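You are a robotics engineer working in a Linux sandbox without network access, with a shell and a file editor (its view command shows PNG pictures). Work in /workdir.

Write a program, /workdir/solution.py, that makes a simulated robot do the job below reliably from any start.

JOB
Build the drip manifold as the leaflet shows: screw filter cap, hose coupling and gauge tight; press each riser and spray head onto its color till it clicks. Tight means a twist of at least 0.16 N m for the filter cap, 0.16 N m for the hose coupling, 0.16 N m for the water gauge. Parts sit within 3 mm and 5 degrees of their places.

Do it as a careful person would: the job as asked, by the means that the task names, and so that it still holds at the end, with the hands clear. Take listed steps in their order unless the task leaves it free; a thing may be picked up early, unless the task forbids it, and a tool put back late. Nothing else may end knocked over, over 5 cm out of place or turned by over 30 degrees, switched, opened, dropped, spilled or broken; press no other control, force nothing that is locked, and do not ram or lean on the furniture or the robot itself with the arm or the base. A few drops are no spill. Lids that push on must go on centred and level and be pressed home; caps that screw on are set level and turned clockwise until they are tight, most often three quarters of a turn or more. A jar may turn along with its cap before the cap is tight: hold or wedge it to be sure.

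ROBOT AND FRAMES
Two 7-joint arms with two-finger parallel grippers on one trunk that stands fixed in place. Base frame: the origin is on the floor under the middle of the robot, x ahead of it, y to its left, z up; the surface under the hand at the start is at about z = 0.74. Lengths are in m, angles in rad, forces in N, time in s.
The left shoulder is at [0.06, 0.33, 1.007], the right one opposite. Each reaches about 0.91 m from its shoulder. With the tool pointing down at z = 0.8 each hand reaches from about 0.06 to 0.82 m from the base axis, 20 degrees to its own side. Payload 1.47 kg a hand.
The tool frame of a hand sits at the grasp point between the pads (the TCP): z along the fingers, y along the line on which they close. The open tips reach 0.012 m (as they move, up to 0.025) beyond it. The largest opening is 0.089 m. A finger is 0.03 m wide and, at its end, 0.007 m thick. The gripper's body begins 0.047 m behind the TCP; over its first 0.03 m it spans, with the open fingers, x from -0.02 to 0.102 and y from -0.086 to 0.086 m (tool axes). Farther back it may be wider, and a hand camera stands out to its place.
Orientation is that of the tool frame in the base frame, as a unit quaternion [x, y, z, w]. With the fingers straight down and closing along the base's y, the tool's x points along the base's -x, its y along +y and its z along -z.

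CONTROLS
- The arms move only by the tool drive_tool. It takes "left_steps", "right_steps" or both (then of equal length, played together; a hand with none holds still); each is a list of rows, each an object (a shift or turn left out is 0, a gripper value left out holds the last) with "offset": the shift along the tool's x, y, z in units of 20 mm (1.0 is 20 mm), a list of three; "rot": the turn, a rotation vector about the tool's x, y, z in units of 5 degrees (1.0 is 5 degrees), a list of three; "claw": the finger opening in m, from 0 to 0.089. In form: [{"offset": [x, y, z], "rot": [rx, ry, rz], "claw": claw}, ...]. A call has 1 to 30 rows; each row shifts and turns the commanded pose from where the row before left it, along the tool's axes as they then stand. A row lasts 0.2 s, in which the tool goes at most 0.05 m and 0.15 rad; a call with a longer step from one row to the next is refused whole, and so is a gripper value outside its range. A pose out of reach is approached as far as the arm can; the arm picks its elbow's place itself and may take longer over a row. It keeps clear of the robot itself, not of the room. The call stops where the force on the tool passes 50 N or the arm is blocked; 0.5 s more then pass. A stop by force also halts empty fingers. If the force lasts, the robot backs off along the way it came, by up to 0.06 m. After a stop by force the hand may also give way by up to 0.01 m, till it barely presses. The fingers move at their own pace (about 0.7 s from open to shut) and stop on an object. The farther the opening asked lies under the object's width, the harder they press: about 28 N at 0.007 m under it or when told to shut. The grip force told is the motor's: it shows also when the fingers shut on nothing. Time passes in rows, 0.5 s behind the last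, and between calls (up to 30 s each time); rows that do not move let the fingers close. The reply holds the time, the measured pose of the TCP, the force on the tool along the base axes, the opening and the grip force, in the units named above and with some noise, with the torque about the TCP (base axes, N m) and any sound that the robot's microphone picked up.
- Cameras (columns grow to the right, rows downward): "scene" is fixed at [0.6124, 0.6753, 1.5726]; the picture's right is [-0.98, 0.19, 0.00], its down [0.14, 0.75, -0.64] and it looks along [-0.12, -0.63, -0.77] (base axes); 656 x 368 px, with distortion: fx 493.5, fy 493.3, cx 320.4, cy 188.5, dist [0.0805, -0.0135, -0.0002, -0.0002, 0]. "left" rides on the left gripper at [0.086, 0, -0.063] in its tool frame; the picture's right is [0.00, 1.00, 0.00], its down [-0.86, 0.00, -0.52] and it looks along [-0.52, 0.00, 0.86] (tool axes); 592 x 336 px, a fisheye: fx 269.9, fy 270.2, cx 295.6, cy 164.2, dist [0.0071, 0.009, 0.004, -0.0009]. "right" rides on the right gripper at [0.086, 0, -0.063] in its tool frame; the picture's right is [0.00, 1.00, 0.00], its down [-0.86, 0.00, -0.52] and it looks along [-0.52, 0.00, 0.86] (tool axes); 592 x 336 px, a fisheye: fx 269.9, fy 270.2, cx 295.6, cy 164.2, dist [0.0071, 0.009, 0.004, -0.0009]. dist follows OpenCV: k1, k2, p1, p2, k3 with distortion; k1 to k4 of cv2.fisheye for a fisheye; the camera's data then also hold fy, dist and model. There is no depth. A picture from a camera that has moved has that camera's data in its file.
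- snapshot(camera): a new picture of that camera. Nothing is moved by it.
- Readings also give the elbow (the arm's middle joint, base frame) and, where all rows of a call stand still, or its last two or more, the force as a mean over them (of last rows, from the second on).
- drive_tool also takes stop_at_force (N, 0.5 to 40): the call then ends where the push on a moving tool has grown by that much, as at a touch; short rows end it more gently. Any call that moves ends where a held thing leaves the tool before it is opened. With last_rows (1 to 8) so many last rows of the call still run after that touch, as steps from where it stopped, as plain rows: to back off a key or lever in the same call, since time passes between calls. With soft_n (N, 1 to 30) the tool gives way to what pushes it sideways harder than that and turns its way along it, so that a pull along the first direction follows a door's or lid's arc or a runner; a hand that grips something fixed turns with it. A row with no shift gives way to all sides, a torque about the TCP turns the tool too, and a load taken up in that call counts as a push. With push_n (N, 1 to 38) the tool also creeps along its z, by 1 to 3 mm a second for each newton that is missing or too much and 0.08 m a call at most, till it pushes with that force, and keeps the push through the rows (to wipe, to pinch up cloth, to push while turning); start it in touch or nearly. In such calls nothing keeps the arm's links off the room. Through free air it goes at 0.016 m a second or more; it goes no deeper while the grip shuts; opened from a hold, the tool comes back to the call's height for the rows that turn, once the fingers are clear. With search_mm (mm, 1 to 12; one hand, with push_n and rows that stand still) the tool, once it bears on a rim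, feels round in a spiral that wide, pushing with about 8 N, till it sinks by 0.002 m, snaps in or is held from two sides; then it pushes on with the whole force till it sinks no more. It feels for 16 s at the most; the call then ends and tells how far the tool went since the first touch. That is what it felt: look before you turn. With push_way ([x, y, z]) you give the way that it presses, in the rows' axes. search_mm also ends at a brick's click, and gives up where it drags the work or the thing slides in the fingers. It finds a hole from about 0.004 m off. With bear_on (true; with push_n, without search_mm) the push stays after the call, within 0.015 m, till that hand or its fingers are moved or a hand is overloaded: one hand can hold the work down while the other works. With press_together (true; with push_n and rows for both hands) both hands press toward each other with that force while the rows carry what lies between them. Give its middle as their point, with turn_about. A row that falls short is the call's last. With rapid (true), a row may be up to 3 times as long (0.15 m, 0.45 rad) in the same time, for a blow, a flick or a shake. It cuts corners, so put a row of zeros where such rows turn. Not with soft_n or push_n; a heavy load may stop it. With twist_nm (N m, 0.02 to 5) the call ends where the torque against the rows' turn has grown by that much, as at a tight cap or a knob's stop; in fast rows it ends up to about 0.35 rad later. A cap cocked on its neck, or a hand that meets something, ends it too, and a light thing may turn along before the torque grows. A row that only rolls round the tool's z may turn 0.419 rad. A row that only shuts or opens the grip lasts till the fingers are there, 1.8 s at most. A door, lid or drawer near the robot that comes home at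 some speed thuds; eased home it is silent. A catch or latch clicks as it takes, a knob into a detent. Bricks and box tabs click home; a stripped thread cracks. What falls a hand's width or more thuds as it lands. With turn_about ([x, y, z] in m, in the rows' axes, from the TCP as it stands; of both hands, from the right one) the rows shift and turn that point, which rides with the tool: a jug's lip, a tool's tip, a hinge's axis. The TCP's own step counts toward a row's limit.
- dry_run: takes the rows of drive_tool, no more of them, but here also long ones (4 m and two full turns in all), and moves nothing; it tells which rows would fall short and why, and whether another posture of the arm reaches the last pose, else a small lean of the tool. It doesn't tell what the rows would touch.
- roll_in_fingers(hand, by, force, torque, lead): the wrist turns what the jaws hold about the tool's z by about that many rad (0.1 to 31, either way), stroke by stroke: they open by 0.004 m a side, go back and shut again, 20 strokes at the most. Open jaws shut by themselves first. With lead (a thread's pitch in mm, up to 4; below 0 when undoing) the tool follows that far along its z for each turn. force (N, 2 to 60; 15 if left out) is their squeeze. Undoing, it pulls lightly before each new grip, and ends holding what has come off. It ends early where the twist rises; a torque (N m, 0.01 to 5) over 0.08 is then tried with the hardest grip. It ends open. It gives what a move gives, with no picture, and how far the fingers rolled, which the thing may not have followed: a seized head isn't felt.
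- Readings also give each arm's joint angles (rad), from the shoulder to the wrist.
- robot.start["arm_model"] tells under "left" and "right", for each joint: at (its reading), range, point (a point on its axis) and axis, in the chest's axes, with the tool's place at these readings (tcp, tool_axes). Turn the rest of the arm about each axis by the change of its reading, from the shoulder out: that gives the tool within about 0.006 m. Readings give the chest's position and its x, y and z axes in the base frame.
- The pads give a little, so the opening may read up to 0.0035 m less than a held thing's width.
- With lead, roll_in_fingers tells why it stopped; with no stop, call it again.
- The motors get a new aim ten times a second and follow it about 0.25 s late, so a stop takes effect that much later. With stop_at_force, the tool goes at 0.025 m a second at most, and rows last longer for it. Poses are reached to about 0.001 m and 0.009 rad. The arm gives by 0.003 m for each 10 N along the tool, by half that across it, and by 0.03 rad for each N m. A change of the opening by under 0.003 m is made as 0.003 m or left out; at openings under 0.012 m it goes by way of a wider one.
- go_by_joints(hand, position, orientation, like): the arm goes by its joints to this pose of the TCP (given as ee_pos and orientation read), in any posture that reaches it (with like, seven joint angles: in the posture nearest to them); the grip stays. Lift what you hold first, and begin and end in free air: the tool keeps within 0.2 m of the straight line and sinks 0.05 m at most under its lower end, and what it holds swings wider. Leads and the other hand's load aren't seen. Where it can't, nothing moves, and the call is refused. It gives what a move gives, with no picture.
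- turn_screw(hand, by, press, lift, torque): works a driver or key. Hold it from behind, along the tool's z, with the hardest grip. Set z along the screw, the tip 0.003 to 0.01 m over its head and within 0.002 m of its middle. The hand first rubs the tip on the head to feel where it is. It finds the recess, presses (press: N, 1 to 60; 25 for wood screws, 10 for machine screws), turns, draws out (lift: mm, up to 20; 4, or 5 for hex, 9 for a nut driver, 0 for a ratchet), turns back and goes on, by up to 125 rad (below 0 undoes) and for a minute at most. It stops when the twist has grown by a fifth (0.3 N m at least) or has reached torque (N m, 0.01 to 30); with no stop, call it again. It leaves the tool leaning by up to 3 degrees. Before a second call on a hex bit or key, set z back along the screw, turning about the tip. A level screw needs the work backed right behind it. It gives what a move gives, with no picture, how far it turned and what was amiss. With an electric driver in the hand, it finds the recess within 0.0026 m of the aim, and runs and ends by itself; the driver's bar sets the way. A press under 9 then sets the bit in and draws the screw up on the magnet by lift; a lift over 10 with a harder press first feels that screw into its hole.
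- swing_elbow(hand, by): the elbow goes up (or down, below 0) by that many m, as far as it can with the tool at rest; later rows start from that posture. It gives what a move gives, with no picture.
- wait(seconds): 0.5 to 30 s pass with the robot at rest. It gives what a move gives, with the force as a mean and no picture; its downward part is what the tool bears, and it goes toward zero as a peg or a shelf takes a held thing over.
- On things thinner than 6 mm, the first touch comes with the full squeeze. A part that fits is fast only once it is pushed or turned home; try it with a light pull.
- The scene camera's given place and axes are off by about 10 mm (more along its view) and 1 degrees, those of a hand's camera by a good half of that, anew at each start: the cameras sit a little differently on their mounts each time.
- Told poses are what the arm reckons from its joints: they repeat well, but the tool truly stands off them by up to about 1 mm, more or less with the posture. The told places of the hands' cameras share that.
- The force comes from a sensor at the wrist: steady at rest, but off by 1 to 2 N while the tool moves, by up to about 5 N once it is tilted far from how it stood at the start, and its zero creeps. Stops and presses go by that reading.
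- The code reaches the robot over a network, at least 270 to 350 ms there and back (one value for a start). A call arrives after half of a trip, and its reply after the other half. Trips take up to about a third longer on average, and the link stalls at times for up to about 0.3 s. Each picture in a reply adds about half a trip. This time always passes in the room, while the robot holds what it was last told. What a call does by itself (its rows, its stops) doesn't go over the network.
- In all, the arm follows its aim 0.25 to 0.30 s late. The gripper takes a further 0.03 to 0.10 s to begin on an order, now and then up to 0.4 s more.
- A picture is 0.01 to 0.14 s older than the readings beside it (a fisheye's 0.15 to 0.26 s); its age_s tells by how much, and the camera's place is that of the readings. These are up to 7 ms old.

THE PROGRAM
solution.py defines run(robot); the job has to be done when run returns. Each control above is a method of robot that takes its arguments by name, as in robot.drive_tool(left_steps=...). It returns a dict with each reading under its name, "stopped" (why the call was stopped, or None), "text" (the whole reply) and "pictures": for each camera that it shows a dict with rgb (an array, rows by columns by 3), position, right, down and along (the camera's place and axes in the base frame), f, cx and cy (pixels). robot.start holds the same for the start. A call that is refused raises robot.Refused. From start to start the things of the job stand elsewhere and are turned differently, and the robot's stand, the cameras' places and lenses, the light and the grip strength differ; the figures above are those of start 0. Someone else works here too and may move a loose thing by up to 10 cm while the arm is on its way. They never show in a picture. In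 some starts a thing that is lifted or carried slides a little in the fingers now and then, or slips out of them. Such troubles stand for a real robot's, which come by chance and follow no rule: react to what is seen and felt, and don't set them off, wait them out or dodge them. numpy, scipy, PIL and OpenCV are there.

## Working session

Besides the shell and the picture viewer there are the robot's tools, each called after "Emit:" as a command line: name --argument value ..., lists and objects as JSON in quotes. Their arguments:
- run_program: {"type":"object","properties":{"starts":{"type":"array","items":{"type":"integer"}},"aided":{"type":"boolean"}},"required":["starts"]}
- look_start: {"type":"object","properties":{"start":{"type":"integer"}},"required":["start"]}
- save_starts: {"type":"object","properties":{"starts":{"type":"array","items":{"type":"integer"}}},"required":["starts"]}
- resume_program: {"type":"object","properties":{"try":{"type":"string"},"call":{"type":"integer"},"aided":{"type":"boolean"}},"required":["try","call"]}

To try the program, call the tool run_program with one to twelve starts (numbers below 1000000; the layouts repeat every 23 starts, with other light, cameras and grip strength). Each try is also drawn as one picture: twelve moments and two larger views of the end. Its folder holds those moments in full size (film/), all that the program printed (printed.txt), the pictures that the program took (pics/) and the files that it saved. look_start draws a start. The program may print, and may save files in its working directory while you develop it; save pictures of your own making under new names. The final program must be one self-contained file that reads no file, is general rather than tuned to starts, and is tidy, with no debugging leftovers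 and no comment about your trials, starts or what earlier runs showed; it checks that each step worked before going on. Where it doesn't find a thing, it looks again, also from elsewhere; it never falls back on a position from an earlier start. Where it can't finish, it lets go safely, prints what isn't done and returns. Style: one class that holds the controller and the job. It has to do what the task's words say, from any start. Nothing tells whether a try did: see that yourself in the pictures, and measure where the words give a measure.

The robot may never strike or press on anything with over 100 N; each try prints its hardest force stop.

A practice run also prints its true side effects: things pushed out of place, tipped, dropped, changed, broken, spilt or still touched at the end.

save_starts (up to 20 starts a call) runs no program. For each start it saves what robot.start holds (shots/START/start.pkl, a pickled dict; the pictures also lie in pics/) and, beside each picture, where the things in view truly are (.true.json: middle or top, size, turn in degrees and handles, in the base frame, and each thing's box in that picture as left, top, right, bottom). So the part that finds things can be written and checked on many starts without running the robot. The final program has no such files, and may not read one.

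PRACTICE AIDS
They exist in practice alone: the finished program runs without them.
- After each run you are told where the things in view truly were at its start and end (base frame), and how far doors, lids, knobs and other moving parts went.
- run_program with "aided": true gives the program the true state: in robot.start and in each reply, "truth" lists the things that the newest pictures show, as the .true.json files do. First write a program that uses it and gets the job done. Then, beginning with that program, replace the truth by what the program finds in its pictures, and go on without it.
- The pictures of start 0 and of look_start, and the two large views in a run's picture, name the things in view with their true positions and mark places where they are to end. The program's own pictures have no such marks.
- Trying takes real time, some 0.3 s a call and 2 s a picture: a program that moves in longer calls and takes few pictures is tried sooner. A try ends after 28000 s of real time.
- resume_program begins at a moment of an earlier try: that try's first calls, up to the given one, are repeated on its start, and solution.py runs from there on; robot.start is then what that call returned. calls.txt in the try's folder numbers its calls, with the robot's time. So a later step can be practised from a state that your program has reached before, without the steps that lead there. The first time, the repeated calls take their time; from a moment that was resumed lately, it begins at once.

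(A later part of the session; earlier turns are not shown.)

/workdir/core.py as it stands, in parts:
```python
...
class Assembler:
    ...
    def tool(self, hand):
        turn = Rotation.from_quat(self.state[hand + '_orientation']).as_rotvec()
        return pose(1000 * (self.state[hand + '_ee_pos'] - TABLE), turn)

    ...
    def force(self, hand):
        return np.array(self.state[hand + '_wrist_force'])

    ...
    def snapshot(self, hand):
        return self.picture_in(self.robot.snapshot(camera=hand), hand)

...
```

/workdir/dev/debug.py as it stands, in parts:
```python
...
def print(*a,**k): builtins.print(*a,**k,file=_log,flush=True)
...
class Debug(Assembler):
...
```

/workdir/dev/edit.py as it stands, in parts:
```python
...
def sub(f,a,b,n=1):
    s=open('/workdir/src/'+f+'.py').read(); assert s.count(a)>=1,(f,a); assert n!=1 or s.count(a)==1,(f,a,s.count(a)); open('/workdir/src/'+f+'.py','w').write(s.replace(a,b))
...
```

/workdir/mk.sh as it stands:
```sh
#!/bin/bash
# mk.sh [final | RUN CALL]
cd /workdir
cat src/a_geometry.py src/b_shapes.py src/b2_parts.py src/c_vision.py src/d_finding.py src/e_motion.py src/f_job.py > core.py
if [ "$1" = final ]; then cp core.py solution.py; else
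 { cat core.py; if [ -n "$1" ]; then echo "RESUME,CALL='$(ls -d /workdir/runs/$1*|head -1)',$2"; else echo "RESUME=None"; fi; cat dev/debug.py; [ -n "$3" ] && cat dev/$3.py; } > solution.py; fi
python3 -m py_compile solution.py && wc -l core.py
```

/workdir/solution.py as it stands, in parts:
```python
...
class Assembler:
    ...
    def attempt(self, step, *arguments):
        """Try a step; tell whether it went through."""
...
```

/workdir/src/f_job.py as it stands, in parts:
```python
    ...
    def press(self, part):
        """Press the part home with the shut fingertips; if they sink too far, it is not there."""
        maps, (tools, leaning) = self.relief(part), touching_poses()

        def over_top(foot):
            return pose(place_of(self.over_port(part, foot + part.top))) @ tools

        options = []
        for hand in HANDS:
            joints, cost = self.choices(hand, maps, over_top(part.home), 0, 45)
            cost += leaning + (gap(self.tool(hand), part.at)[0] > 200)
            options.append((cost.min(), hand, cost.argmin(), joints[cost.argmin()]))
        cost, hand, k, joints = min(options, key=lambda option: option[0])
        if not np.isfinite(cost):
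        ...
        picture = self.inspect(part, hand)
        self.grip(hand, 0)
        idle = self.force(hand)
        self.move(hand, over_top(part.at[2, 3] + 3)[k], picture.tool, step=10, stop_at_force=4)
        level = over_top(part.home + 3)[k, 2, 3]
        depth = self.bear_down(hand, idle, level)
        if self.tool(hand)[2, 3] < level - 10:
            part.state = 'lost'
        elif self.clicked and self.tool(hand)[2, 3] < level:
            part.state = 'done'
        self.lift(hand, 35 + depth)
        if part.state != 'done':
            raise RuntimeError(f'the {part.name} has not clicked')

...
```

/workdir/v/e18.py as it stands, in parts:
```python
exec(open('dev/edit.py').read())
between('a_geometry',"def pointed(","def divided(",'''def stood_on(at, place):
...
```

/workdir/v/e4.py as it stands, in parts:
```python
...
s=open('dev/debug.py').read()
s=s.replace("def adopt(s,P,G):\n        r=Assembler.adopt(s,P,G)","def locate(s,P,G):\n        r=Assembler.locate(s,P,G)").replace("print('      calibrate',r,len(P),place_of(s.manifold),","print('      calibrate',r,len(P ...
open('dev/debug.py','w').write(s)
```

```bash
cd /workdir && wc -l runs/047_start207/calls.txt && awk '{printf "%s:%s:%s ", $1,$2,substr($3,1,4)}' runs/047_start207/calls.txt | fold -w 200 | tail -60 | head -34; ls runs/047_start207/pics | tail -40 | tr '\n' ' '; grep -n "pushes\|HEAD" src/b2_parts.py
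```

```text
1082 runs/047_start207/calls.txt
:296.3:s 149:300.2:s 150:301.8:s 151:303.6:s 152:304.9:s 153:309.9:s 154:311.2:s 155:315.2:s 156:316.5:s 157:318.5:s 158:319.8:s 159:321.8:s 160:322.9:s 161:323.9:s 162:325.0:s 163:326.1:s 164:327.4:s
 165:329.6:s 166:330.9:s 167:332.7:s 168:334.0:s 169:339.9:s 170:341.1:s 171:345.0:s 172:346.3:s 173:348.1:s 174:349.4:s 175:352.2:s 176:353.2:s 177:354.3:s 178:355.4:s 179:356.4:s 180:357.5:s 181:358
.6:s 182:359.9:s 183:361.5:s 184:363.0:s 185:363.4:s 186:369.9:s 187:370.2:s 188:373.1:s 189:373.5:s 190:375.7:s 191:377.4:s 192:377.7:s 193:379.4:s 194:379.9:s 195:386.7:s 196:388.8:s 197:389.1:s 198
:391.2:s 199:391.6:s 200:393.1:s 201:395.1:s 202:395.4:s 203:397.3:s 204:399.0:s 205:399.6:s 206:405.3:s 207:406.3:s 208:406.6:s 209:408.9:s 210:410.2:s 211:411.4:s 212:414.9:s 213:416.2:s 214:418.8:s
 215:420.1:s 216:421.4:s 217:422.6:s 218:425.7:s 219:427.0:s 220:429.6:s 221:430.9:s 222:432.2:s 223:433.5:s 224:437.2:s 225:438.5:s 226:441.1:s 227:442.4:s 228:443.9:s 229:445.1:s 230:447.6:s 231:448
.7:s 232:449.7:s 233:450.8:s 234:451.9:s 235:452.9:s 236:454.0:s 237:455.3:s 238:458.1:s 239:459.3:s 240:460.6:s 241:461.9:s 242:462.9:s 243:464.0:s 244:465.1:s 245:466.2:s 246:467.2:s 247:468.5:s 248
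:470.0:s 249:471.2:s 250:472.5:s 251:473.8:s 252:477.3:s 253:478.6:s 254:481.4:s 255:482.6:s 256:483.9:s 257:485.2:s 258:488.2:s 259:489.5:s 260:492.4:s 261:493.6:s 262:494.9:s 263:496.2:s 264:499.7:s
 265:500.9:s 266:503.7:s 267:505.0:s 268:506.5:s 269:507.7:s 270:511.3:s 271:512.6:s 272:515.4:s 273:516.7:s 274:518.0:s 275:519.3:s 276:523.1:s 277:524.4:s 278:527.1:s 279:528.3:s 280:529.8:s 281:531
.0:s 282:533.7:s 283:535.0:s 284:537.6:s 285:538.9:s 286:540.2:s 287:541.5:s 288:544.9:s 289:546.2:s 290:548.9:s 291:550.2:s 292:551.4:s 293:552.7:s 294:556.1:s 295:557.4:s 296:560.2:s 297:561.5:s 298
:563.0:s 299:564.2:s 300:566.9:s 301:568.2:s 302:571.1:s 303:572.4:s 304:573.6:s 305:574.9:s 306:578.6:s 307:579.9:s 308:582.5:s 309:583.9:s 310:585.1:s 311:586.4:s 312:589.5:s 313:590.7:s 314:593.4:s
 315:594.7:s 316:596.2:s 317:597.4:s 318:600.9:s 319:602.2:s 320:604.9:s 321:606.2:s 322:607.5:s 323:608.8:s 324:613.0:s 325:615.1:s 326:618.0:s 327:619.2:s 328:620.5:s 329:621.8:s 330:624.8:s 331:626
.1:s 332:628.8:s 333:630.0:s 334:631.3:s 335:632.6:s 336:636.0:s 337:638.1:s 338:641.1:s 339:642.4:s 340:643.7:s 341:644.9:s 342:648.7:s 343:649.8:s 344:651.0:s 345:654.2:s 346:655.5:s 347:656.8:s 348
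:658.0:s 349:659.1:s 350:660.2:s 351:661.2:s 352:662.3:s 353:663.4:s 354:664.4:s 355:665.5:s 356:666.8:s 357:668.5:s 358:669.1:s 359:674.1:s 360:675.4:s 361:675.7:s 362:678.8:s 363:679.1:s 364:681.4:s
 365:682.9:s 366:683.2:s 367:684.8:s 368:685.2:s 369:689.1:s 370:689.4:s 371:691.6:s 372:691.9:s 373:693.4:s 374:695.5:s 375:695.8:s 376:697.2:s 377:698.9:s 378:699.5:s 379:705.2:s 380:706.4:s 381:706
.9:s 382:712.9:s 383:713.3:s 384:716.3:s 385:718.5:s 386:719.8:s 387:725.6:s 388:726.8:s 389:731.3:s 390:732.6:s 391:734.4:s 392:735.6:s 393:742.9:s 394:744.2:s 395:748.8:s 396:750.1:s 397:751.9:s 398
:753.2:s 399:760.6:s 400:761.8:s 401:766.3:s 402:767.6:s 403:769.4:s 404:770.7:s 405:777.9:s 406:779.2:s 407:783.8:s 408:785.1:s 409:786.6:s 410:787.8:s 411:793.6:s 412:794.6:s 413:795.7:s 414:796.8:s
 415:797.9:s 416:799.2:s 417:800.9:s 418:802.5:s 419:802.9:s 420:809.8:s 421:811.9:s 422:812.2:s 423:815.1:s 424:815.4:s 425:817.6:s 426:819.1:s 427:819.4:s 428:821.0:s 429:821.5:s 430:828.4:s 431:831
.3:s 432:831.6:s 433:833.7:s 434:834.0:s 435:835.5:s 436:837.6:s 437:839.7:s 438:840.0:s 439:841.9:s 440:843.5:s 441:844.0:s 442:848.9:s 443:850.2:s 444:850.5:s 445:852.2:s 446:854.9:s 447:856.2:s 448
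:857.5:s 449:858.8:s 450:860.0:s 451:861.3:s 452:862.6:s 453:863.8:s 454:865.1:s 455:866.8:s 456:867.3:s 457:869.8:s 458:871.3:s 459:871.6:s 460:874.4:s 461:874.7:s 462:877.0:s 463:878.2:s 464:878.5:s
 465:880.2:s 466:880.6:s 467:884.5:s 468:884.8:s 469:886.9:s 470:887.2:s 471:888.8:s 472:890.8:s 473:891.2:s 474:892.6:s 475:894.3:s 476:894.7:s 477:896.0:s 478:897.3:s 479:897.6:s 480:899.3:s 481:902
.0:s 482:903.2:s 483:904.5:s 484:905.8:s 485:907.0:s 486:908.3:s 487:909.6:s 488:910.9:s 489:912.1:s 490:913.8:s 491:914.3:s 492:916.8:s 493:918.3:s 494:918.6:s 495:921.5:s 496:921.8:s 497:924.0:s 498
:925.2:s 499:925.6:s 500:927.2:s 501:927.6:s 502:931.7:s 503:932.0:s 504:934.1:s 505:934.4:s 506:935.9:s 507:938.0:s 508:940.1:s 509:940.4:s 510:942.3:s 511:944.0:s 512:944.4:s 513:945.7:s 514:947.0:s
 515:947.3:s 516:948.8:s 517:951.5:s 518:952.7:s 519:954.0:s 520:955.3:s 521:956.5:s 522:957.8:s 523:959.1:s 524:960.8:s 525:961.4:s 526:963.4:s 527:964.7:s 528:965.0:s 529:967.9:s 530:968.2:s 531:970
.4:s 532:971.9:s 533:972.2:s 534:973.8:s 535:974.2:s 536:977.3:s 537:977.6:s 538:979.7:s 539:980.1:s 540:981.6:s 541:983.7:s 542:984.0:s 543:985.5:s 544:987.1:s 545:987.6:s 546:988.9:s 547:990.1:s 548
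:990.5:s 549:992.2:s 550:994.8:s 551:996.0:s 552:997.3:s 553:998.6:s 554:999.9:s 555:1001.1:s 556:1002.4:s 557:1003.7:s 558:1005.4:s 559:1005.9:s 560:1010.7:s 561:1012.2:s 562:1012.5:s 563:1015.4:s 56
4:1015.8:s 565:1018.0:s 566:1019.3:s 567:1019.6:s 568:1021.2:s 569:1021.7:s 570:1028.6:s 571:1028.9:s 572:1031.0:s 573:1031.3:s 574:1032.9:s 575:1034.9:s 576:1037.0:s 577:1039.1:s 578:1041.2:s 579:104
1.5:s 580:1043.4:s 581:1045.0:s 582:1045.5:s 583:1050.0:s 584:1051.2:s 585:1051.6:s 586:1053.3:s 587:1055.9:s 588:1057.1:s 589:1058.4:s 590:1059.7:s 591:1060.9:s 592:1062.2:s 593:1063.5:s 594:1064.8:s
 595:1066.0:s 596:1067.3:s 597:1068.6:s 598:1069.8:s 599:1071.1:s 600:1072.4:s 601:1073.6:s 602:1074.9:s 603:1076.2:s 604:1077.5:s 605:1078.7:s 606:1080.0:s 607:1081.9:s 608:1083.2:s 609:1084.7:s 610:
1085.0:s 611:1086.7:s 612:1089.3:s 613:1090.6:s 614:1091.9:s 615:1093.2:s 616:1094.4:s 617:1095.7:s 618:1097.0:s 619:1098.2:s 620:1099.5:s 621:1100.8:s 622:1102.1:s 623:1103.3:s 624:1104.6:s 625:1105.
9:s 626:1107.1:s 627:1108.4:s 628:1109.7:s 629:1111.0:s 630:1112.2:s 631:1114.1:s 632:1115.4:s 633:1116.9:s 634:1117.2:s 635:1119.0:s 636:1121.5:s 637:1122.8:s 638:1124.1:s 639:1125.3:s 640:1126.6:s 6
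41:1127.9:s 642:1129.2:s 643:1130.4:s 644:1131.7:s 645:1133.0:s 646:1134.2:s 647:1135.5:s 648:1136.8:s 649:1138.1:s 650:1139.3:s 651:1140.6:s 652:1141.9:s 653:1143.1:s 654:1144.4:s 655:1146.3:s 656:11
47.6:s 657:1149.1:s 658:1149.5:s 659:1151.6:s 660:1154.2:s 661:1155.5:s 662:1156.7:s 663:1158.0:s 664:1159.3:s 665:1160.5:s 666:1161.8:s 667:1163.1:s 668:1164.4:s 669:1165.6:s 670:1166.9:s 671:1168.2:
s 672:1169.5:s 673:1170.7:s 674:1172.0:s 675:1173.3:s 676:1174.5:s 677:1175.8:s 678:1177.1:s 679:1178.3:s 680:1180.2:s 681:1181.5:s 682:1183.0:s 683:1183.3:s 684:1185.1:s 685:1187.7:s 686:1189.0:s 687
:1190.2:s 688:1191.5:s 689:1192.8:s 690:1194.0:s 691:1195.3:s 692:1196.6:s 693:1197.8:s 694:1199.1:s 695:1200.4:s 696:1201.6:s 697:1202.9:s 698:1204.2:s 699:1205.5:s 700:1206.7:s 701:1208.0:s 702:1209
617_right.json 617_right.png 620_right.json 620_right.png 625_right.json 625_right.png 627_right.json 627_right.png 633_right.json 633_right.png 639_right.json 639_right.png 665_right.json 665_right.png 689_right.json 689_right.png 714_right.json 714_right.png 739_right.json 739_right.png 765_right.json 765_right.png 790_right.json 790_right.png 816_right.json 816_right.png 840_right.json 840_right.png 866_right.json 866_right.png 891_right.json 891_right.png 917_right.json 917_right.png 942_right.json 942_right.png 970_right.json 970_right.png 995_right.json 995_right.png 59:def new_part(name, piece, paint, spot, tilts, floor=0.0, pitch=0.0, pushes=(), from_afar=None, lying=None,
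70:    gets pushes: each a force, and the height over the rim that the foot has to be under. A spray head stays
74:    return Record(name=name, piece=piece, paint=paint, spot=spot, top=top, radius=radius, pitch=pitch, pushes=pushes,
86:                 port=HOUSING, rim=80, taken=63, seat=46, home=46, pushes=firmly, from_afar=FAR_SCREEN),
103:                              pushes=firmly, from_afar=riser_shape(top, colour)))
109:                              pushes=to_wedge, from_afar=head_shape(colour, colour),
```

```bash
cd /workdir && cat src/b2_parts.py
```

```text
# ---------------------------------------------------------------- the kit

COLOURS = ('red', 'yellow', 'green', 'blue')
INLET, HOUSING, GAUGE_PORT = -150, -85, -15
SOCKETS = dict(zip(COLOURS, (40, 77, 114, 151)))
RISER_LENGTHS = dict(zip(COLOURS, (66, 81, 96, 111)))
RISER_FOOT = 50
MANIFOLD = [
    box((-179.6, -44.8, 0), (179.6, 44.8, 18), 'board'),
    lathe((-169, 0, 'grey'), (-169, 15.5, 'grey'), (-134.5, 15.5, 'grey'), (-134.5, 13.5, 'grey'),
          (164.5, 13.5, 'grey'), (164.5, 15.7, 'grey'), (174.5, 15.7, 'grey'), (174.5, 0),
          at=pose(31.4 * Z) @ about(Y, 90)),
    lathe((31, 14, 'grey'), (60, 14, 'grey'), (60, 9.7, 'grey'), (72, 9.7, 'grey'), (72, 0),
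          at=pose(INLET * X)),
    lathe((18, 20.9, 'black'), (69, 20.9, 'black'), (69, 16, 'black'), (79.5, 16, 'black'), (79.5, 0),
          at=pose(HOUSING * X)),
    lathe((31, 10.8, 'grey'), (64, 10.8, 'grey'), (64, 0), at=pose(GAUGE_PORT * X)),
    *(box((x - 15.6, -42, 18), (x + 15.6, -22.2, 18.3), colour) for colour, x in SOCKETS.items()),
    *(lathe((31, 10.3, 'grey'), (56.5, 10.3, colour), (61.1, 10.3, colour), (61.1, 6.3, colour),
            (59.9, 6.3, 'grey'), (RISER_FOOT, 6.3, 'grey'), (RISER_FOOT, 0), at=pose(x * X))
      for colour, x in SOCKETS.items()),
]
GAUGE_BLOCK = box((-25, -25, 0), (25, 25, 17), 'pale wood')
SCREEN = lathe((0, 0, 'rust'), (0, 11.5, 'unknown'), (1.7, 12.9, 'rust'), (6.7, 12.9, 'unknown'), (21.2, 12.9, 'rust'),
               (24.8, 12.9, 'unknown'), (39.3, 12.9, 'rust'), (44.3, 12.9, 'unknown'), (46, 11.5, 'rust'), (46, 0))
FAR_SCREEN = lathe((0, 0, 'orange'), (0, 12.9, 'orange'), (6.3, 12.9, 'unknown'), (39.3, 12.9, 'orange'),
                   (44.3, 12.9, 'orange'), (46, 11.5, 'orange'), (46, 0))
CAP = lathe((0, 0, 'dark'), (0, 21.5, 'dark'), (25.4, 21.5, 'dark'), (28, 19.5, 'dark'), (28, 0))
COUPLING = lathe((0, 0, 'brass'), (0, 15, 'brass'), (14, 15, 'brass'), (14, 12.5, 'brass'),
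                 (17, 12.5, 'brass'), (17, 8.7, 'brass'), (28.5, 8.7, 'brass'), (28.5, 7.5, 'brass'),
                 (33, 7.5, 'dark'), (35, 7.5, 'brass'), (40, 7.5, 'brass'), (40, 0))
STEM = (0, 0, 'gold'), (0, 5, 'gold'), (11, 5, 'gold'), (11, 8.4, 'gold'), (18, 8.4, 'steel'), (18, 19, 'unknown')
GAUGE = lathe(*STEM, (20, 21, 'unknown'), (36.5, 21, 'slate'), (37.9, 19.2, 'bright'), (37.9, 1.7, 'dark'), (37.9, 0))
FAR_GAUGE = lathe(*STEM, (20, 21, 'unknown'), (38, 19.8, 'white'), (38, 0))
LYING_GAUGE = lathe(*STEM[:-1], (18, 19, 'steel'), (20, 21, 'steel'), (37, 21, 'steel'), (38, 19.8, 'steel'), (38, 0))


def riser_shape(top, colour):
    return lathe((0, 0, 'unknown'), (0, 3.6, 'unknown'), (2.2, 5.6, 'dark'), (12.2, 5.6, colour),
                 (12.2, 7.9, colour), (13, 8.8, colour), (27.3, 8.8, colour), (28.1, 7.9, colour),
                 (28.1, 6.25, 'dark'), (top - 8.6, 6.25, 'dark'), (top - 8.6, 4, colour),
                 (top - 1.2, 4, colour), (top, 2.8, colour), (top, 0))


def head_shape(colour, groove):
    return lathe((9, 0, 'dark'), (9, 4, 'dark'), (1.5, 4, colour), (0, 5.5, colour), (0, 8.3, colour),
                 (13.4, 8.3, colour), (14.7, 6.7, groove), (14.7, 2.3, 'dark'), (17.5, 2.3, groove),
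                 (20.3, 8, colour), (20.8, 8, colour), (20.8, 0))


def resting(piece, tilt, floor=0.0):
    """The piece's pose when it lies at this tilt with its middle over the origin."""
    lying = about(Y, tilt) @ pose(-piece.middle[:3])
    return raised(lying, floor - apply(lying, convex_bits(piece).reshape(-1, 3))[:, 2].min())


def new_part(name, piece, paint, spot, tilts, floor=0.0, pitch=0.0, pushes=(), from_afar=None, lying=None,
             shading=None, marks=(), propped=(), **figures):
    """A part of the kit.

    It rests at one of the tilts (upright on this floor) and is found by a paint round a spot of its axis,
    unless marks give another paint, spot and radius for that tilt. After a fall it may also be propped on a
    block, at a tilt and a floor. It may look like another piece from afar, or like another piece and paint
    when lying.

    It is gripped over a span of its axis where it has a width, no lower than lowest. It goes onto a port: its
    foot meets the rim, has gone in once below taken, is set down to its seat, and ends at home. On the way it
    gets pushes: each a force, and the height over the rim that the foot has to be under. A spray head stays
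    upright only once it is wedged.
    """
    top, radius = piece.profile.max(0)
    return Record(name=name, piece=piece, paint=paint, spot=spot, top=top, radius=radius, pitch=pitch, pushes=pushes,
                  from_afar=from_afar or piece, lying=lying, shading=shading, **figures,
                  marks=[dict(marks).get(tilt, (paint, spot, radius)) for tilt in tilts],
                  rests=np.array([resting(piece, tilt, 0 if tilt else floor) for tilt in tilts]),
                  propped=[resting(piece, *way) for way in propped], state='lost', at=None, known=False)


def kit():
    """The parts, in the leaflet's order."""
    firmly, to_wedge = ((10, 2), (16, -1.5)), ((10, 1), (15, 1), (19, 1))
    parts = [
        new_part('filter screen', SCREEN, 'orange', 45, (0, 90), span=(36, 46), width=25.6, lowest=36.5,
                 port=HOUSING, rim=80, taken=63, seat=46, home=46, pushes=firmly, from_afar=FAR_SCREEN),
        new_part('filter cap', CAP, 'slate', 27, (0, 90), span=(7, 28), width=44, lowest=6,
                 port=HOUSING, rim=80, taken=80, seat=78, home=70, pitch=2, marks={90: ('dark', 14, 21)}),
        new_part('hose coupling', COUPLING, 'brass', 12, (104, 0, 180), span=(0, 14), width=30, lowest=-7,
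                 port=INLET, rim=73, taken=73, seat=71, home=62, pitch=2),
        new_part('water gauge', GAUGE, 'white', 38, (0, 51, 90, 180), span=(21, 38), width=42, lowest=4,
                 port=GAUGE_PORT, rim=64, taken=62, seat=60, home=54, pitch=1.5,
                 from_afar=FAR_GAUGE, lying=(LYING_GAUGE, 'steel'),
                 marks={51: ('steel', 28, 16), 90: ('steel', 28, 16), 180: ('gold', 10, 8)}),
    ]
    near = {colour: 'gold' if colour == 'yellow' else colour for colour in COLOURS}
    for colour, top in RISER_LENGTHS.items():
        parts.append(new_part(colour + ' riser', riser_shape(top, near[colour]), colour, 20,
                              (0, 90 + np.degrees(3.1 / (top - 36))), floor=7,
                              propped=((90, 16.4), (90 + np.degrees(np.arcsin(23.3 / (top - 29))), 0)),
                              span=(top - 36, top - 9), width=12.5, lowest=30,
                              port=SOCKETS[colour], rim=61.5, taken=56.7, seat=RISER_FOOT + 2, home=RISER_FOOT,
                              pushes=firmly, from_afar=riser_shape(top, colour)))
    for colour, top in RISER_LENGTHS.items():
        rim = RISER_FOOT + top
        parts.append(new_part(colour + ' spray head', head_shape(near[colour], near[colour]), colour, 10,
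                              (90, 0, 180), span=(0, 13), width=16.6, lowest=-30,
                              port=SOCKETS[colour], rim=rim, taken=rim + 1, seat=rim - 3.5, home=rim - 9,
                              pushes=to_wedge, from_afar=head_shape(colour, colour),
                              shading=head_shape(colour, 'dark')))
    return parts


def middle_of(part, at):
    return place_of(at @ pose(part.top / 2 * Z))


def end_for_end(part, at):
    return at @ pose(part.top * Z, np.pi * X)


def floor_under(part, at):
    return apply(at, convex_bits(part.piece).reshape(-1, 3))[:, 2].min()


def hold_of(part, slant, along, depth):
    """The part's pose in the tool's axes when the point that far along it lies this deep in the fingers."""
    inside = pose((fingertip(part.width) - np.asarray(depth))[..., None] * Z)
    return inside @ about(Y, 180 - slant) @ pose(-np.asarray(along)[..., None] * Z)


def holds_for(part, rest):
    """The best hold at each slant for the part where it rests like this, and the cost of each."""
    tip, (low, high) = fingertip(part.width), part.span
    lying, floor = abs(rest[2, 2]) < 0.9, floor_under(part, rest)
    choices = grid(np.arange(low - 10, high + 10, 1.0), np.arange(0, 16, 0.5))
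    holds, costs = [], []
    for slant in np.outer((-1, 1), np.arange(40, 101, 5)).flat if lying else np.arange(-30, 31, 10):
        trial = hold_of(part, slant, *choices.T)
        line = apply(trial, np.linspace(low, high, 14)[:, None] * Z)
        inside = np.clip(np.minimum(15 - np.abs(line[..., 0]), tip - line[..., 2]) / 5, 0, 1)
        middle = (line * inside[..., None]).sum(1) / (inside.sum(1)[:, None] + 1e-9)
        cost = (4 * (1 - inside.mean(1)) + 0.05 * np.abs(middle[:, 0]) + 0.01 * np.abs(tip - middle[:, 2] - 12)
                + (0 if lying else abs(slant) / 15))
        pads = apply(inverse(trial), grid((-15, 15), (0,), (tip, tip - 30)))
        floors = [apply(rest @ about(Z, spin), pads)[..., 2].min(1) for spin in (0, 180)]
        cost[(pads[..., 2].min(1) < part.lowest) | (np.maximum(*floors) < floor + 1.3)] = np.inf
        cost[line[:, -1, 2] < -20] = np.inf
        if cost.min() < 2.5 or not lying:
            holds.append(trial[cost.argmin()])
            costs.append(cost.min())
    return np.array(holds), np.array(costs)


def makeshift_holds(part):
    """Widths, holds and costs of pinches that will do for moving a part: across it, or from end to end.

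    A part that stands on its head is best taken askew, so that it can be laid on its side.
    """
    across, ends = about(Y, np.arange(0, 360, 15))[:, None], about(X, (-90, 90))[:, None]
    kinds = [(part.width, across, np.linspace(*part.span, 5)[1:-1])]
    if abs(part.at[2, 2]) < 0.3 and part.top < OPEN - 7:
        kinds.append((part.top, ends, [part.top / 2]))
    if 'riser' in part.name:
        kinds.append((2 * part.radius, across, [part.spot]))
    shift, depth = grid((-13, -9, -5, 0, 5, 9, 13), (3, 5, 7, 11)).T
    for width, turns, alongs in kinds:
        inside = pose(np.outer(shift, X) + np.outer(fingertip(width) - depth, Z))
        holds = inside[:, None] @ (turns @ pose(-np.outer(alongs, Z))).reshape(-1, 4, 4)
        askew = 20 * np.abs(holds[..., 2, 2] - 0.7) * (part.at[2, 2] < -0.9)
        yield width, holds.reshape(-1, 4, 4), ((np.abs(shift) / 8 + 6 / depth)[:, None] + askew).ravel()


def turning_hold(part, slant):
    """The deepest hold at this slant that stays above the port, with the axis through the pads."""
    depth, angle = 12, np.radians(slant)
    return hold_of(part, slant, max(part.span[0] - 1, 1) + depth * np.cos(angle) + 15 * abs(np.sin(angle)), depth)
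```

```bash
cd /workdir && cat > dev/until3.py <<'EOF'

def _f(s,part):
    n=0
    while part.state!='done' and n<3:
        n+=not s.attempt(s.advance,part)
    return part.state=='done' and part.name!=UNTIL
Debug.fit=_f
EOF
./mk.sh "" "" until3; echo "UNTIL='red spray head'" >> solution.py; tail -3 solution.py
```

```text
1859 core.py
    return part.state=='done' and part.name!=UNTIL
Debug.fit=_f
UNTIL='red spray head'
```

Emit:
run_program --starts '[207]' --aided true

```text
start 207: the program ran to its end; ended at 1098 s after 611 calls; force stops 0; side effects: none; picture: runs/048_start207/film.png
truly, at the start (base frame, m): drip manifold middle [0.683, -0.013, 0.78], turned -135.0 degrees; filter screen middle [0.607, 0.037, 0.763], turned 178.0 degrees; filter cap middle [0.767, 0.223, 0.754], turned -107.0 degrees; hose coupling middle [0.682, 0.242, 0.753], turned 143.0 degrees; water gauge middle [0.503, 0.082, 0.759], turned 14.0 degrees; red riser middle [0.509, -0.045, 0.748], turned -133.0 degrees; red spray head middle [0.367, -0.039, 0.748], turned 33.0 degrees; yellow riser middle [0.498, -0.231, 0.787], turned -141.0 degrees; yellow spray head middle [0.591, 0.138, 0.748], turned -113.0 degrees; green riser middle [0.396, -0.105, 0.795], turned -141.0 degrees; green spray head middle [0.327, -0.08, 0.748], turned 26.0 degrees; blue riser middle [0.464, -0.189, 0.802], turned -141.0 degrees; blue spray head middle [0.543, -0.319, 0.748], turned -50.0 degrees; riser block middle [0.447, -0.168, 0.749], turned -141.0 degrees; gauge block middle [0.654, 0.152, 0.748], turned -135.0 degrees; manifold leaflet middle [0.787, -0.13, 0.873], turned -135.0 degrees
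truly, at the end (base frame, m): drip manifold middle [0.68, -0.014, 0.78], turned -136.0 degrees; filter cap middle [0.74, 0.045, 0.824], turned -102.0 degrees; hose coupling middle [0.787, 0.09, 0.822], turned 113.0 degrees; water gauge middle [0.69, -0.004, 0.813], turned -28.0 degrees; red riser middle [0.651, -0.042, 0.823], turned 151.0 degrees; red spray head middle [0.651, -0.042, 0.858], turned 104.0 degrees; yellow riser middle [0.624, -0.068, 0.831], turned -113.0 degrees; yellow spray head middle [0.591, 0.138, 0.748], turned -113.0 degrees; green riser middle [0.598, -0.094, 0.838], turned -174.0 degrees; green spray head middle [0.327, -0.08, 0.748], turned 26.0 degrees; blue riser middle [0.571, -0.12, 0.846], turned -139.0 degrees; blue spray head middle [0.543, -0.319, 0.748], turned -50.0 degrees
Not done: yellow spray head, green spray head, blue spray head.
END t 1098.1 cpu 31 rss 145
```

```bash
cd /workdir && grep -n "== red spray head" runs/048_start207/log.txt; awk '/== red spray head held/{p=1} p' runs/048_start207/log.txt | cut -c1-230
```

```text
675:== red spray head loose call 575 t 1028.4 cpu 30
689:== red spray head held call 587 t 1051.7 cpu 30
712:== red spray head set call 601 t 1077.8 cpu 31
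== red spray head held call 587 t 1051.7 cpu 30
589 l 30  t 1059.2 [594.5 -44.1 200.4] F [-0.9  0.4  2.3] T [ 0.34 -0.01  0.18] w 16.8 q [ 0.07  0.5   0.32  1.86  1.56  0.93 -1.93] 
590 l 6  t 1061.3 [644.5 -23.1 148.6] F [-0.8  0.2  2.2] T [0.33 0.07 0.18] w 16.8 q -2.52 
591 snapshot left TRUE man [680. -14.] -136.0 TRUE part [649. -43. 152.] 104.0 0
      hold [0.82 0.72 0.65 0.62] [0.   0.18 0.  ] 0.0  true-old [ 0.42  0.76 -0.4 ] tilt 0 0
      refit 0.74 [-0.81  0.21  0.   -0.25] at [679.89 -14.26] -135.87
592 l 4 {'stop_at_force': 4} t 1063.7 [645.7 -22.4 129.3] F [-1.1  0.2  2. ] T [0.31 0.05 0.21] w 16.8 q -2.539 
593 snapshot left TRUE man [680. -14.] -136.0 TRUE part [651. -42. 132.] 104.0 0
      hold [0.78 0.67 0.68 0.6 ] [0.   0.09 0.  ] 0.0  true-old [ 0.25  0.28 -0.19] tilt 0 0
      refit 0.75 [-0.3   0.05  0.    0.08] at [680.14 -14.08] -135.79
594 l 2 {'stop_at_force': 4} t 1065.6 [645.9 -22.  127.2] F [-1.   0.2  2.3] T [0.35 0.07 0.21] w 16.8 q -2.543 
595 l 6 {'push_n': 7.3} t 1067.6 [646.1 -21.9 121.6] F [-2.6  0.8  6.2] T [0.3  0.06 0.18] w 16.8 q -2.555 
      foot [ 0.37  0.11 -1.74] tilt 0.2
596 l 6 {'push_n': 12.3} t 1069.7 [645.8 -21.8 120.3] F [-1.3  0.7 11.3] T [0.18 0.03 0.15] w 16.8 q -2.569 
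      foot [ 0.52 -0.09 -2.84] tilt 0.6
597 l 6 {'push_n': 17.3} t 1071.8 [646.  -21.7 118.7] F [-2.3  0.8 16.6] T [0.04 0.01 0.14] w 16.8 q -2.59 
      foot [ 0.31  0.05 -4.24] tilt 1.4
598 l 6 {'push_n': 21.3} t 1073.8 [646.1 -21.6 114.1] F [-1.5  1.3 19.5] T [0.07 0.02 0.18] w 16.8 q -2.595 ['heard: snap']
      foot [ 0.24  0.07 -8.7 ] tilt 1.6
599 snapshot left TRUE man [680. -14.] -136.0 TRUE part [651. -42. 118.] 104.0 1
      refit 0.73 [ 0.38 -0.29  0.    0.03] at [679.66 -14.14] -135.77
600 l 1  t 1076.1 [646.1 -21.6 114. ] F [-0.9  0.   2.3] T [0.34 0.07 0.19] w 22.8 q -2.595 
601 l 4  t 1077.8 [643.6 -20.5 155.9] F [-0.9  0.3  2.2] T [0.33 0.06 0.17] w 22.8 q -2.505 
== red spray head set call 601 t 1077.8 cpu 31
603 l 20  t 1083.2 [651.5 -42.2 196.3] F [-0.8  0.2  1.1] T [-0.02 -0.09  0.01] w 22.8 q [ 0.6   1.04 -0.14  0.55  0.11  1.55 -2.35] 
604 l 1  t 1084.5 [651.5 -42.2 196.7] F [-0.8  0.2  1. ] T [-0.03 -0.09  0.01] w 40.0 q -2.349 
605 snapshot left TRUE man [680. -14.] -136.0 TRUE part [651. -42. 118.] 104.0 1
      refit 0.64 [ 0.54 -0.49 -0.    0.11] at [679.41 -14.11] -135.68
606 l 1  t 1086.5 [651.5 -42.2 196.7] F [-0.7  0.2  1. ] T [-0.02 -0.08  0.01] w 0.0 q -2.349 
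607 l 6 {'stop_at_force': 4} t 1089.3 [650.7 -42.  155.1] F [-0.6  0.3  1. ] T [-0.04 -0.07  0.01] w 0.0 q -2.361 
608 l 2  t 1090.5 [651.1 -41.7 152.9] F [-1.2  0.5  3.6] T [ 0.01 -0.09  0.02] w 0.0 q -2.361 
609 l 3  t 1092.0 [651.1 -41.5 189.7] F [-0.5  0.   1. ] T [ 0.   -0.05  0.01] w 0.0 q -2.353 
611 l 24  t 1098.1 [289.8 478.2 329.7] F [-0.2  0.2  1.1] T [-0.03 -0.02  0.02] w 0.0 q [ 0.03 -0.79 -0.39  2.34 -0.27  1.55 -1.82] 
Not done: yellow spray head, green spray head, blue spray head.
END t 1098.1 cpu 31 rss 145
```

```bash
cd /workdir && sed -n '573,590p' runs/047_start207/calls.txt && ls runs/047_start207/pics | grep png | tr '\n' ' ' | cut -c1-1500 | tail -c 500 && cat > solution.py <<'EOF'
import numpy as np
def show(tag, r):
    t = r['text'].split('\n')
    print(tag, [l[:90] for l in t if not l.startswith(('chest', 'left_j', 'right_j', 'left_el', 'right_el', 'left_or', 'right_or', 'left_t', 'right_t'))])
def run(robot):
    show('start', robot.start)
    hand = 'left' if robot.start['left_width'] < 0.02 and robot.start['left_ee_pos'][2] < 0.95 else 'right'
    show('snap', robot.snapshot(camera=hand))
    show('still', robot.drive_tool(**{hand + '_steps': [{}]}))
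    show('open', robot.drive_tool(**{hand + '_steps': [{'claw': 0.0226}]}))
EOF
```

```text
573 1031.3 s snapshot
574 1032.9 s drive_tool
575 1034.9 s drive_tool
576 1037.0 s drive_tool
577 1039.1 s drive_tool
578 1041.2 s drive_tool
579 1041.5 s snapshot
580 1043.4 s drive_tool
581 1045.0 s drive_tool
582 1045.5 s dry_run
583 1050.0 s drive_tool
584 1051.2 s drive_tool
585 1051.6 s snapshot
586 1053.3 s drive_tool
587 1055.9 s drive_tool
588 1057.1 s drive_tool
589 1058.4 s drive_tool
590 1059.7 s drive_tool
ight.png 545_right.png 548_right.png 551_right.png 555_right.png 557_right.png 561_right.png 567_right.png 580_right.png 582_right.png 586_right.png 590_right.png 592_right.png 595_right.png 601_right.png 615_right.png 617_right.png 620_right.png 625_right.png 627_right.png 633_right.png 639_right.png 665_right.png 689_right.png 714_right.png 739_right.png 765_right.png 790_right.png 816_right.png 840_right.png 866_right.png 891_right.png 917_right.png 942_right.png 970_right.png 995_right.png 
```

Emit:
resume_program --try "047_start207" --call 578 --aided true

```text
start 207: the program ran to its end; ended at 1045 s after 3 calls; force stops 0; side effects: none; picture: runs/049_start207/film.png
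truly, at the start (base frame, m): drip manifold middle [0.683, -0.013, 0.78], turned -135.0 degrees; filter screen middle [0.607, 0.037, 0.763], turned 178.0 degrees; filter cap middle [0.767, 0.223, 0.754], turned -107.0 degrees; hose coupling middle [0.682, 0.242, 0.753], turned 143.0 degrees; water gauge middle [0.503, 0.082, 0.759], turned 14.0 degrees; red riser middle [0.509, -0.045, 0.748], turned -133.0 degrees; red spray head middle [0.367, -0.039, 0.748], turned 33.0 degrees; yellow riser middle [0.498, -0.231, 0.787], turned -141.0 degrees; yellow spray head middle [0.591, 0.138, 0.748], turned -113.0 degrees; green riser middle [0.396, -0.105, 0.795], turned -141.0 degrees; green spray head middle [0.327, -0.08, 0.748], turned 26.0 degrees; blue riser middle [0.464, -0.189, 0.802], turned -141.0 degrees; blue spray head middle [0.543, -0.319, 0.748], turned -50.0 degrees; riser block middle [0.447, -0.168, 0.749], turned -141.0 degrees; gauge block middle [0.654, 0.152, 0.748], turned -135.0 degrees; manifold leaflet middle [0.787, -0.13, 0.873], turned -135.0 degrees
truly, at the end (base frame, m): drip manifold middle [0.682, -0.013, 0.78], turned -135.0 degrees; filter screen middle [0.742, 0.047, 0.809], turned -139.0 degrees; filter cap middle [0.743, 0.047, 0.824], turned -105.0 degrees; hose coupling middle [0.789, 0.093, 0.822], turned 126.0 degrees; water gauge middle [0.693, -0.002, 0.813], turned 60.0 degrees; red riser middle [0.654, -0.041, 0.823], turned 145.0 degrees; red spray head middle [0.653, -0.041, 0.858], turned 149.0 degrees; yellow riser middle [0.627, -0.067, 0.831], turned -126.0 degrees; yellow spray head middle [0.591, 0.138, 0.748], turned -113.0 degrees; green riser middle [0.601, -0.093, 0.838], turned -158.0 degrees; green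 spray head middle [0.327, -0.08, 0.748], turned 26.0 degrees; blue riser middle [0.575, -0.119, 0.846], turned -123.0 degrees; blue spray head middle [0.543, -0.319, 0.748], turned -50.0 degrees; manifold leaflet middle [0.787, -0.13, 0.873], turned -135.0 degrees; gauge block middle [0.654, 0.152, 0.748], turned -135.0 degrees; riser block middle [0.447, -0.168, 0.749], turned -141.0 degrees
start ['time: 1041.2', 'left_ee_pos: [0.2911, 0.4795, 1.0708]', 'left_wrist_force: [-0.7, 0.3, 1.1]', 'left_mean force: [-0.66, 0.35, 1.1]', 'left_width: 0.0476', 'left_grasp_force: 0.0', 'right_ee_pos: [0.6364, -0.0305, 0.8576]', 'right_wrist_force: [-0.4, -2.7, 19.3]', 'right_mean force: [-0.31, -2.85, 18.09]', 'right_width: 0.0168', 'right_grasp_force: 28.0', "right joints allow a turn about the tool's z of: [0.524, -5.585]"]
snap ['taken']
still ['time: 1042.7', 'left_ee_pos: [0.2912, 0.4795, 1.0707]', 'left_wrist_force: [-0.6, 0.3, 1.0]', 'left_mean force: [-0.62, 0.36, 1.06]', 'left_width: 0.0476', 'left_grasp_force: 0.0', 'right_ee_pos: [0.6363, -0.0306, 0.8541]', 'right_wrist_force: [3.4, -2.1, 14.1]', 'right_mean force: [3.42, -2.0, 14.19]', 'right_width: 0.0168', 'right_grasp_force: 28.4', "right joints allow a turn about the tool's z of: [0.524, -5.585]"]
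open ['time: 1044.4', 'left_ee_pos: [0.2915, 0.4795, 1.0707]', 'left_wrist_force: [-0.6, 0.5, 0.9]', 'left_mean force: [-0.6, 0.37, 1.05]', 'left_width: 0.0476', 'left_grasp_force: 0.1', 'right_ee_pos: [0.6364, -0.0305, 0.8539]', 'right_wrist_force: [1.2, -2.5, 0.5]', 'right_mean force: [1.1, -2.55, 0.78]', 'right_width: 0.0228', 'right_grasp_force: 0.0', "right joints allow a turn about the tool's z of: [0.524, -5.411]"]
```

```bash
cd /workdir && cat > v/depths.py <<'EOF'
import re,glob,sys,numpy as np
L=dict(red=66,yellow=81,green=96,blue=111)
rows=[]
for f in sorted(glob.glob('runs/0[34]*/log.txt')):
    if f<'runs/036': continue
    txt=open(f).read()
    for m in re.finditer(r'== (\w+) (spray head|riser) set call (\d+).*?\n(.*?)(?=\n==|\Z)',txt,re.S):
        c,kind,call,body=m.groups()
        home=(50+L[c]-9+20.8 if kind=='spray head' else 50+L[c])+24.2
        seq=[]
        for l in body.split('\n'):
            g=re.match(r'\d+ [lr] 2  t \S+ \[\s*(\S+)\s+(\S+)\s+(\S+)\s*\] F \[\s*(\S+)\s+(\S+)\s+(\S+)\s*\].* w 0.0',l)
            if g: seq.append((float(g[3].rstrip(']'))-home,float(g[6].rstrip(']')),'snap' in l or 'click' in l))
        if seq: rows.append((f[5:17],c,kind,seq))
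print(len(rows))
for kind in('riser','spray head'):
    pre=[];post=[];no=[]
    for f,c,k,seq in rows:
        if k!=kind: continue
        i=[j for j,s in enumerate(seq) if s[2]]
        if i and i[0]>0: pre.append((seq[i[0]-1][0],seq[i[0]-1][1],seq[-1][0],seq[-1][1],len(seq)))
        elif not i: no.append((seq[-1][0],seq[-1][1],len(seq)))
    pre=np.array(pre);no=np.array(no)
    np.set_printoptions(precision=1,suppress=True,linewidth=200)
    print(kind,len(pre),len(no))
    if len(pre):
        print(' pct z,F before; z,F after; n'); print(np.percentile(pre,[0,5,25,50,75,95,100],axis=0).T)
    print(' no click in press z,F,n'); print(np.percentile(no,[0,5,25,50,75,95,100],axis=0).T)
    print(no[no[:,1]>15])
EOF
./py v/depths.py; grep -n "def touching_poses" -A10 src/*.py
```

```text
190
riser 96 11
 pct z,F before; z,F after; n
[[-0.1  0.3  0.7  0.9  1.   1.5  1.8]
 [ 9.3 10.3 14.1 15.8 21.6 23.9 26.3]
 [-1.  -0.6 -0.2  0.   0.2  0.5  0.8]
 [11.4 12.8 16.2 18.6 24.  26.5 28.7]
 [ 5.   5.   6.   7.   8.   9.2 11. ]]
 no click in press z,F,n
[[-46.1 -46.1 -46.  -45.8 -45.4 -22.1   1.1]
 [ -0.5  -0.5  -0.3  -0.3  -0.1   0.    0. ]
 [  1.    9.   18.   18.   18.   18.   18. ]]
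[]
spray head 39 44
 pct z,F before; z,F after; n
[[ 1.5  3.1  3.7  4.1  4.4  4.9  5.3]
 [12.  14.1 18.4 21.3 23.5 25.3 26.7]
 [-0.3 -0.2  0.2  0.6  0.8  1.3  2.2]
 [ 0.2  0.9 14.8 17.7 21.1 23.5 24.7]
 [ 5.   6.   7.   8.   9.  11.  11. ]]
 no click in press z,F,n
[[ 0.7  0.9  1.2  1.8  9.7 44.9 45.5]
 [-1.  -0.3  0.5  1.1  2.2 42.8 43.7]
 [ 1.   1.   1.   1.  16.  17.  17. ]]
[[ 9.1 43.7 17. ]
 [ 9.5 42.5 17. ]
 [ 8.8 42.9 17. ]
 [ 9.5 43.2 17. ]]
src/a_geometry.py:173:def touching_poses():
src/a_geometry.py-174-    """Poses of the shut hand with its fingertips down on the origin, and a cost for leaning."""
src/a_geometry.py-175-    yaws, leans = grid(np.arange(0, 360, 15), (0, -16, 16, -28, 28)).T
src/a_geometry.py-176-    tools = about(Z, yaws) @ POINTING_DOWN @ about(X, leans)
src/a_geometry.py-177-    corners = fingertip(0) * Z - 6 * np.sign(tools[:, 2, 1].round(3))[:, None] * Y
src/a_geometry.py-178-    return tools @ pose(-corners), np.abs(leans) / 16
src/a_geometry.py-179-
src/a_geometry.py-180-
src/a_geometry.py-181-def skin(low, high, step):
src/a_geometry.py-182-    """Points over the faces of a box, no farther apart than the step."""
src/a_geometry.py-183-    points = grid(*(np.linspace(a, b, int(np.ceil((b - a) / step)) + 1) for a, b in zip(low, high)))
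```

```bash
cd /workdir && cp -r src src_ctx12 && cat > /tmp/e.py <<'EOF'
exec(open('dev/edit.py').read())
sub('f_job','''        """Press the part home with the shut fingertips; if they sink too far, it is not there."""
''','''        """Press the part home with the shut fingertips; if they sink too far, it is not there.

        A click between two calls goes unheard, so a part that bears the full force at its home depth is fast as well.
        """
''')
sub('f_job','''        elif self.clicked and self.tool(hand)[2, 3] < level:
''','''        elif self.tool(hand)[2, 3] < level and (self.clicked or (self.force(hand) - idle)[2] > 36):
''')
EOF
cat dev/edit.py; python3 /tmp/e.py; diff src/f_job.py src_ctx12/f_job.py
cat > dev/deaf.py <<'EOF'

Debug.clicked=property(lambda s:False,lambda s,v:None)
EOF
./mk.sh "" "" deaf; awk 'length>120' core.py | wc -l
```

```text
import re
def sub(f,a,b,n=1):
    s=open('/workdir/src/'+f+'.py').read(); assert s.count(a)>=1,(f,a); assert n!=1 or s.count(a)==1,(f,a,s.count(a)); open('/workdir/src/'+f+'.py','w').write(s.replace(a,b))
def between(f,a,b,new):
    s=open('/workdir/src/'+f+'.py').read(); i=s.index(a); j=s.index(b,i+1) if b else len(s); open('/workdir/src/'+f+'.py','w').write(s[:i]+new+s[j:])
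269,272c269
<         """Press the part home with the shut fingertips; if they sink too far, it is not there.
< 
<         A click between two calls goes unheard, so a part that bears the full force at its home depth is fast as well.
<         """
---
>         """Press the part home with the shut fingertips; if they sink too far, it is not there."""
296c293
<         elif self.tool(hand)[2, 3] < level and (self.clicked or (self.force(hand) - idle)[2] > 36):
---
>         elif self.clicked and self.tool(hand)[2, 3] < level:
1862 core.py
0
```

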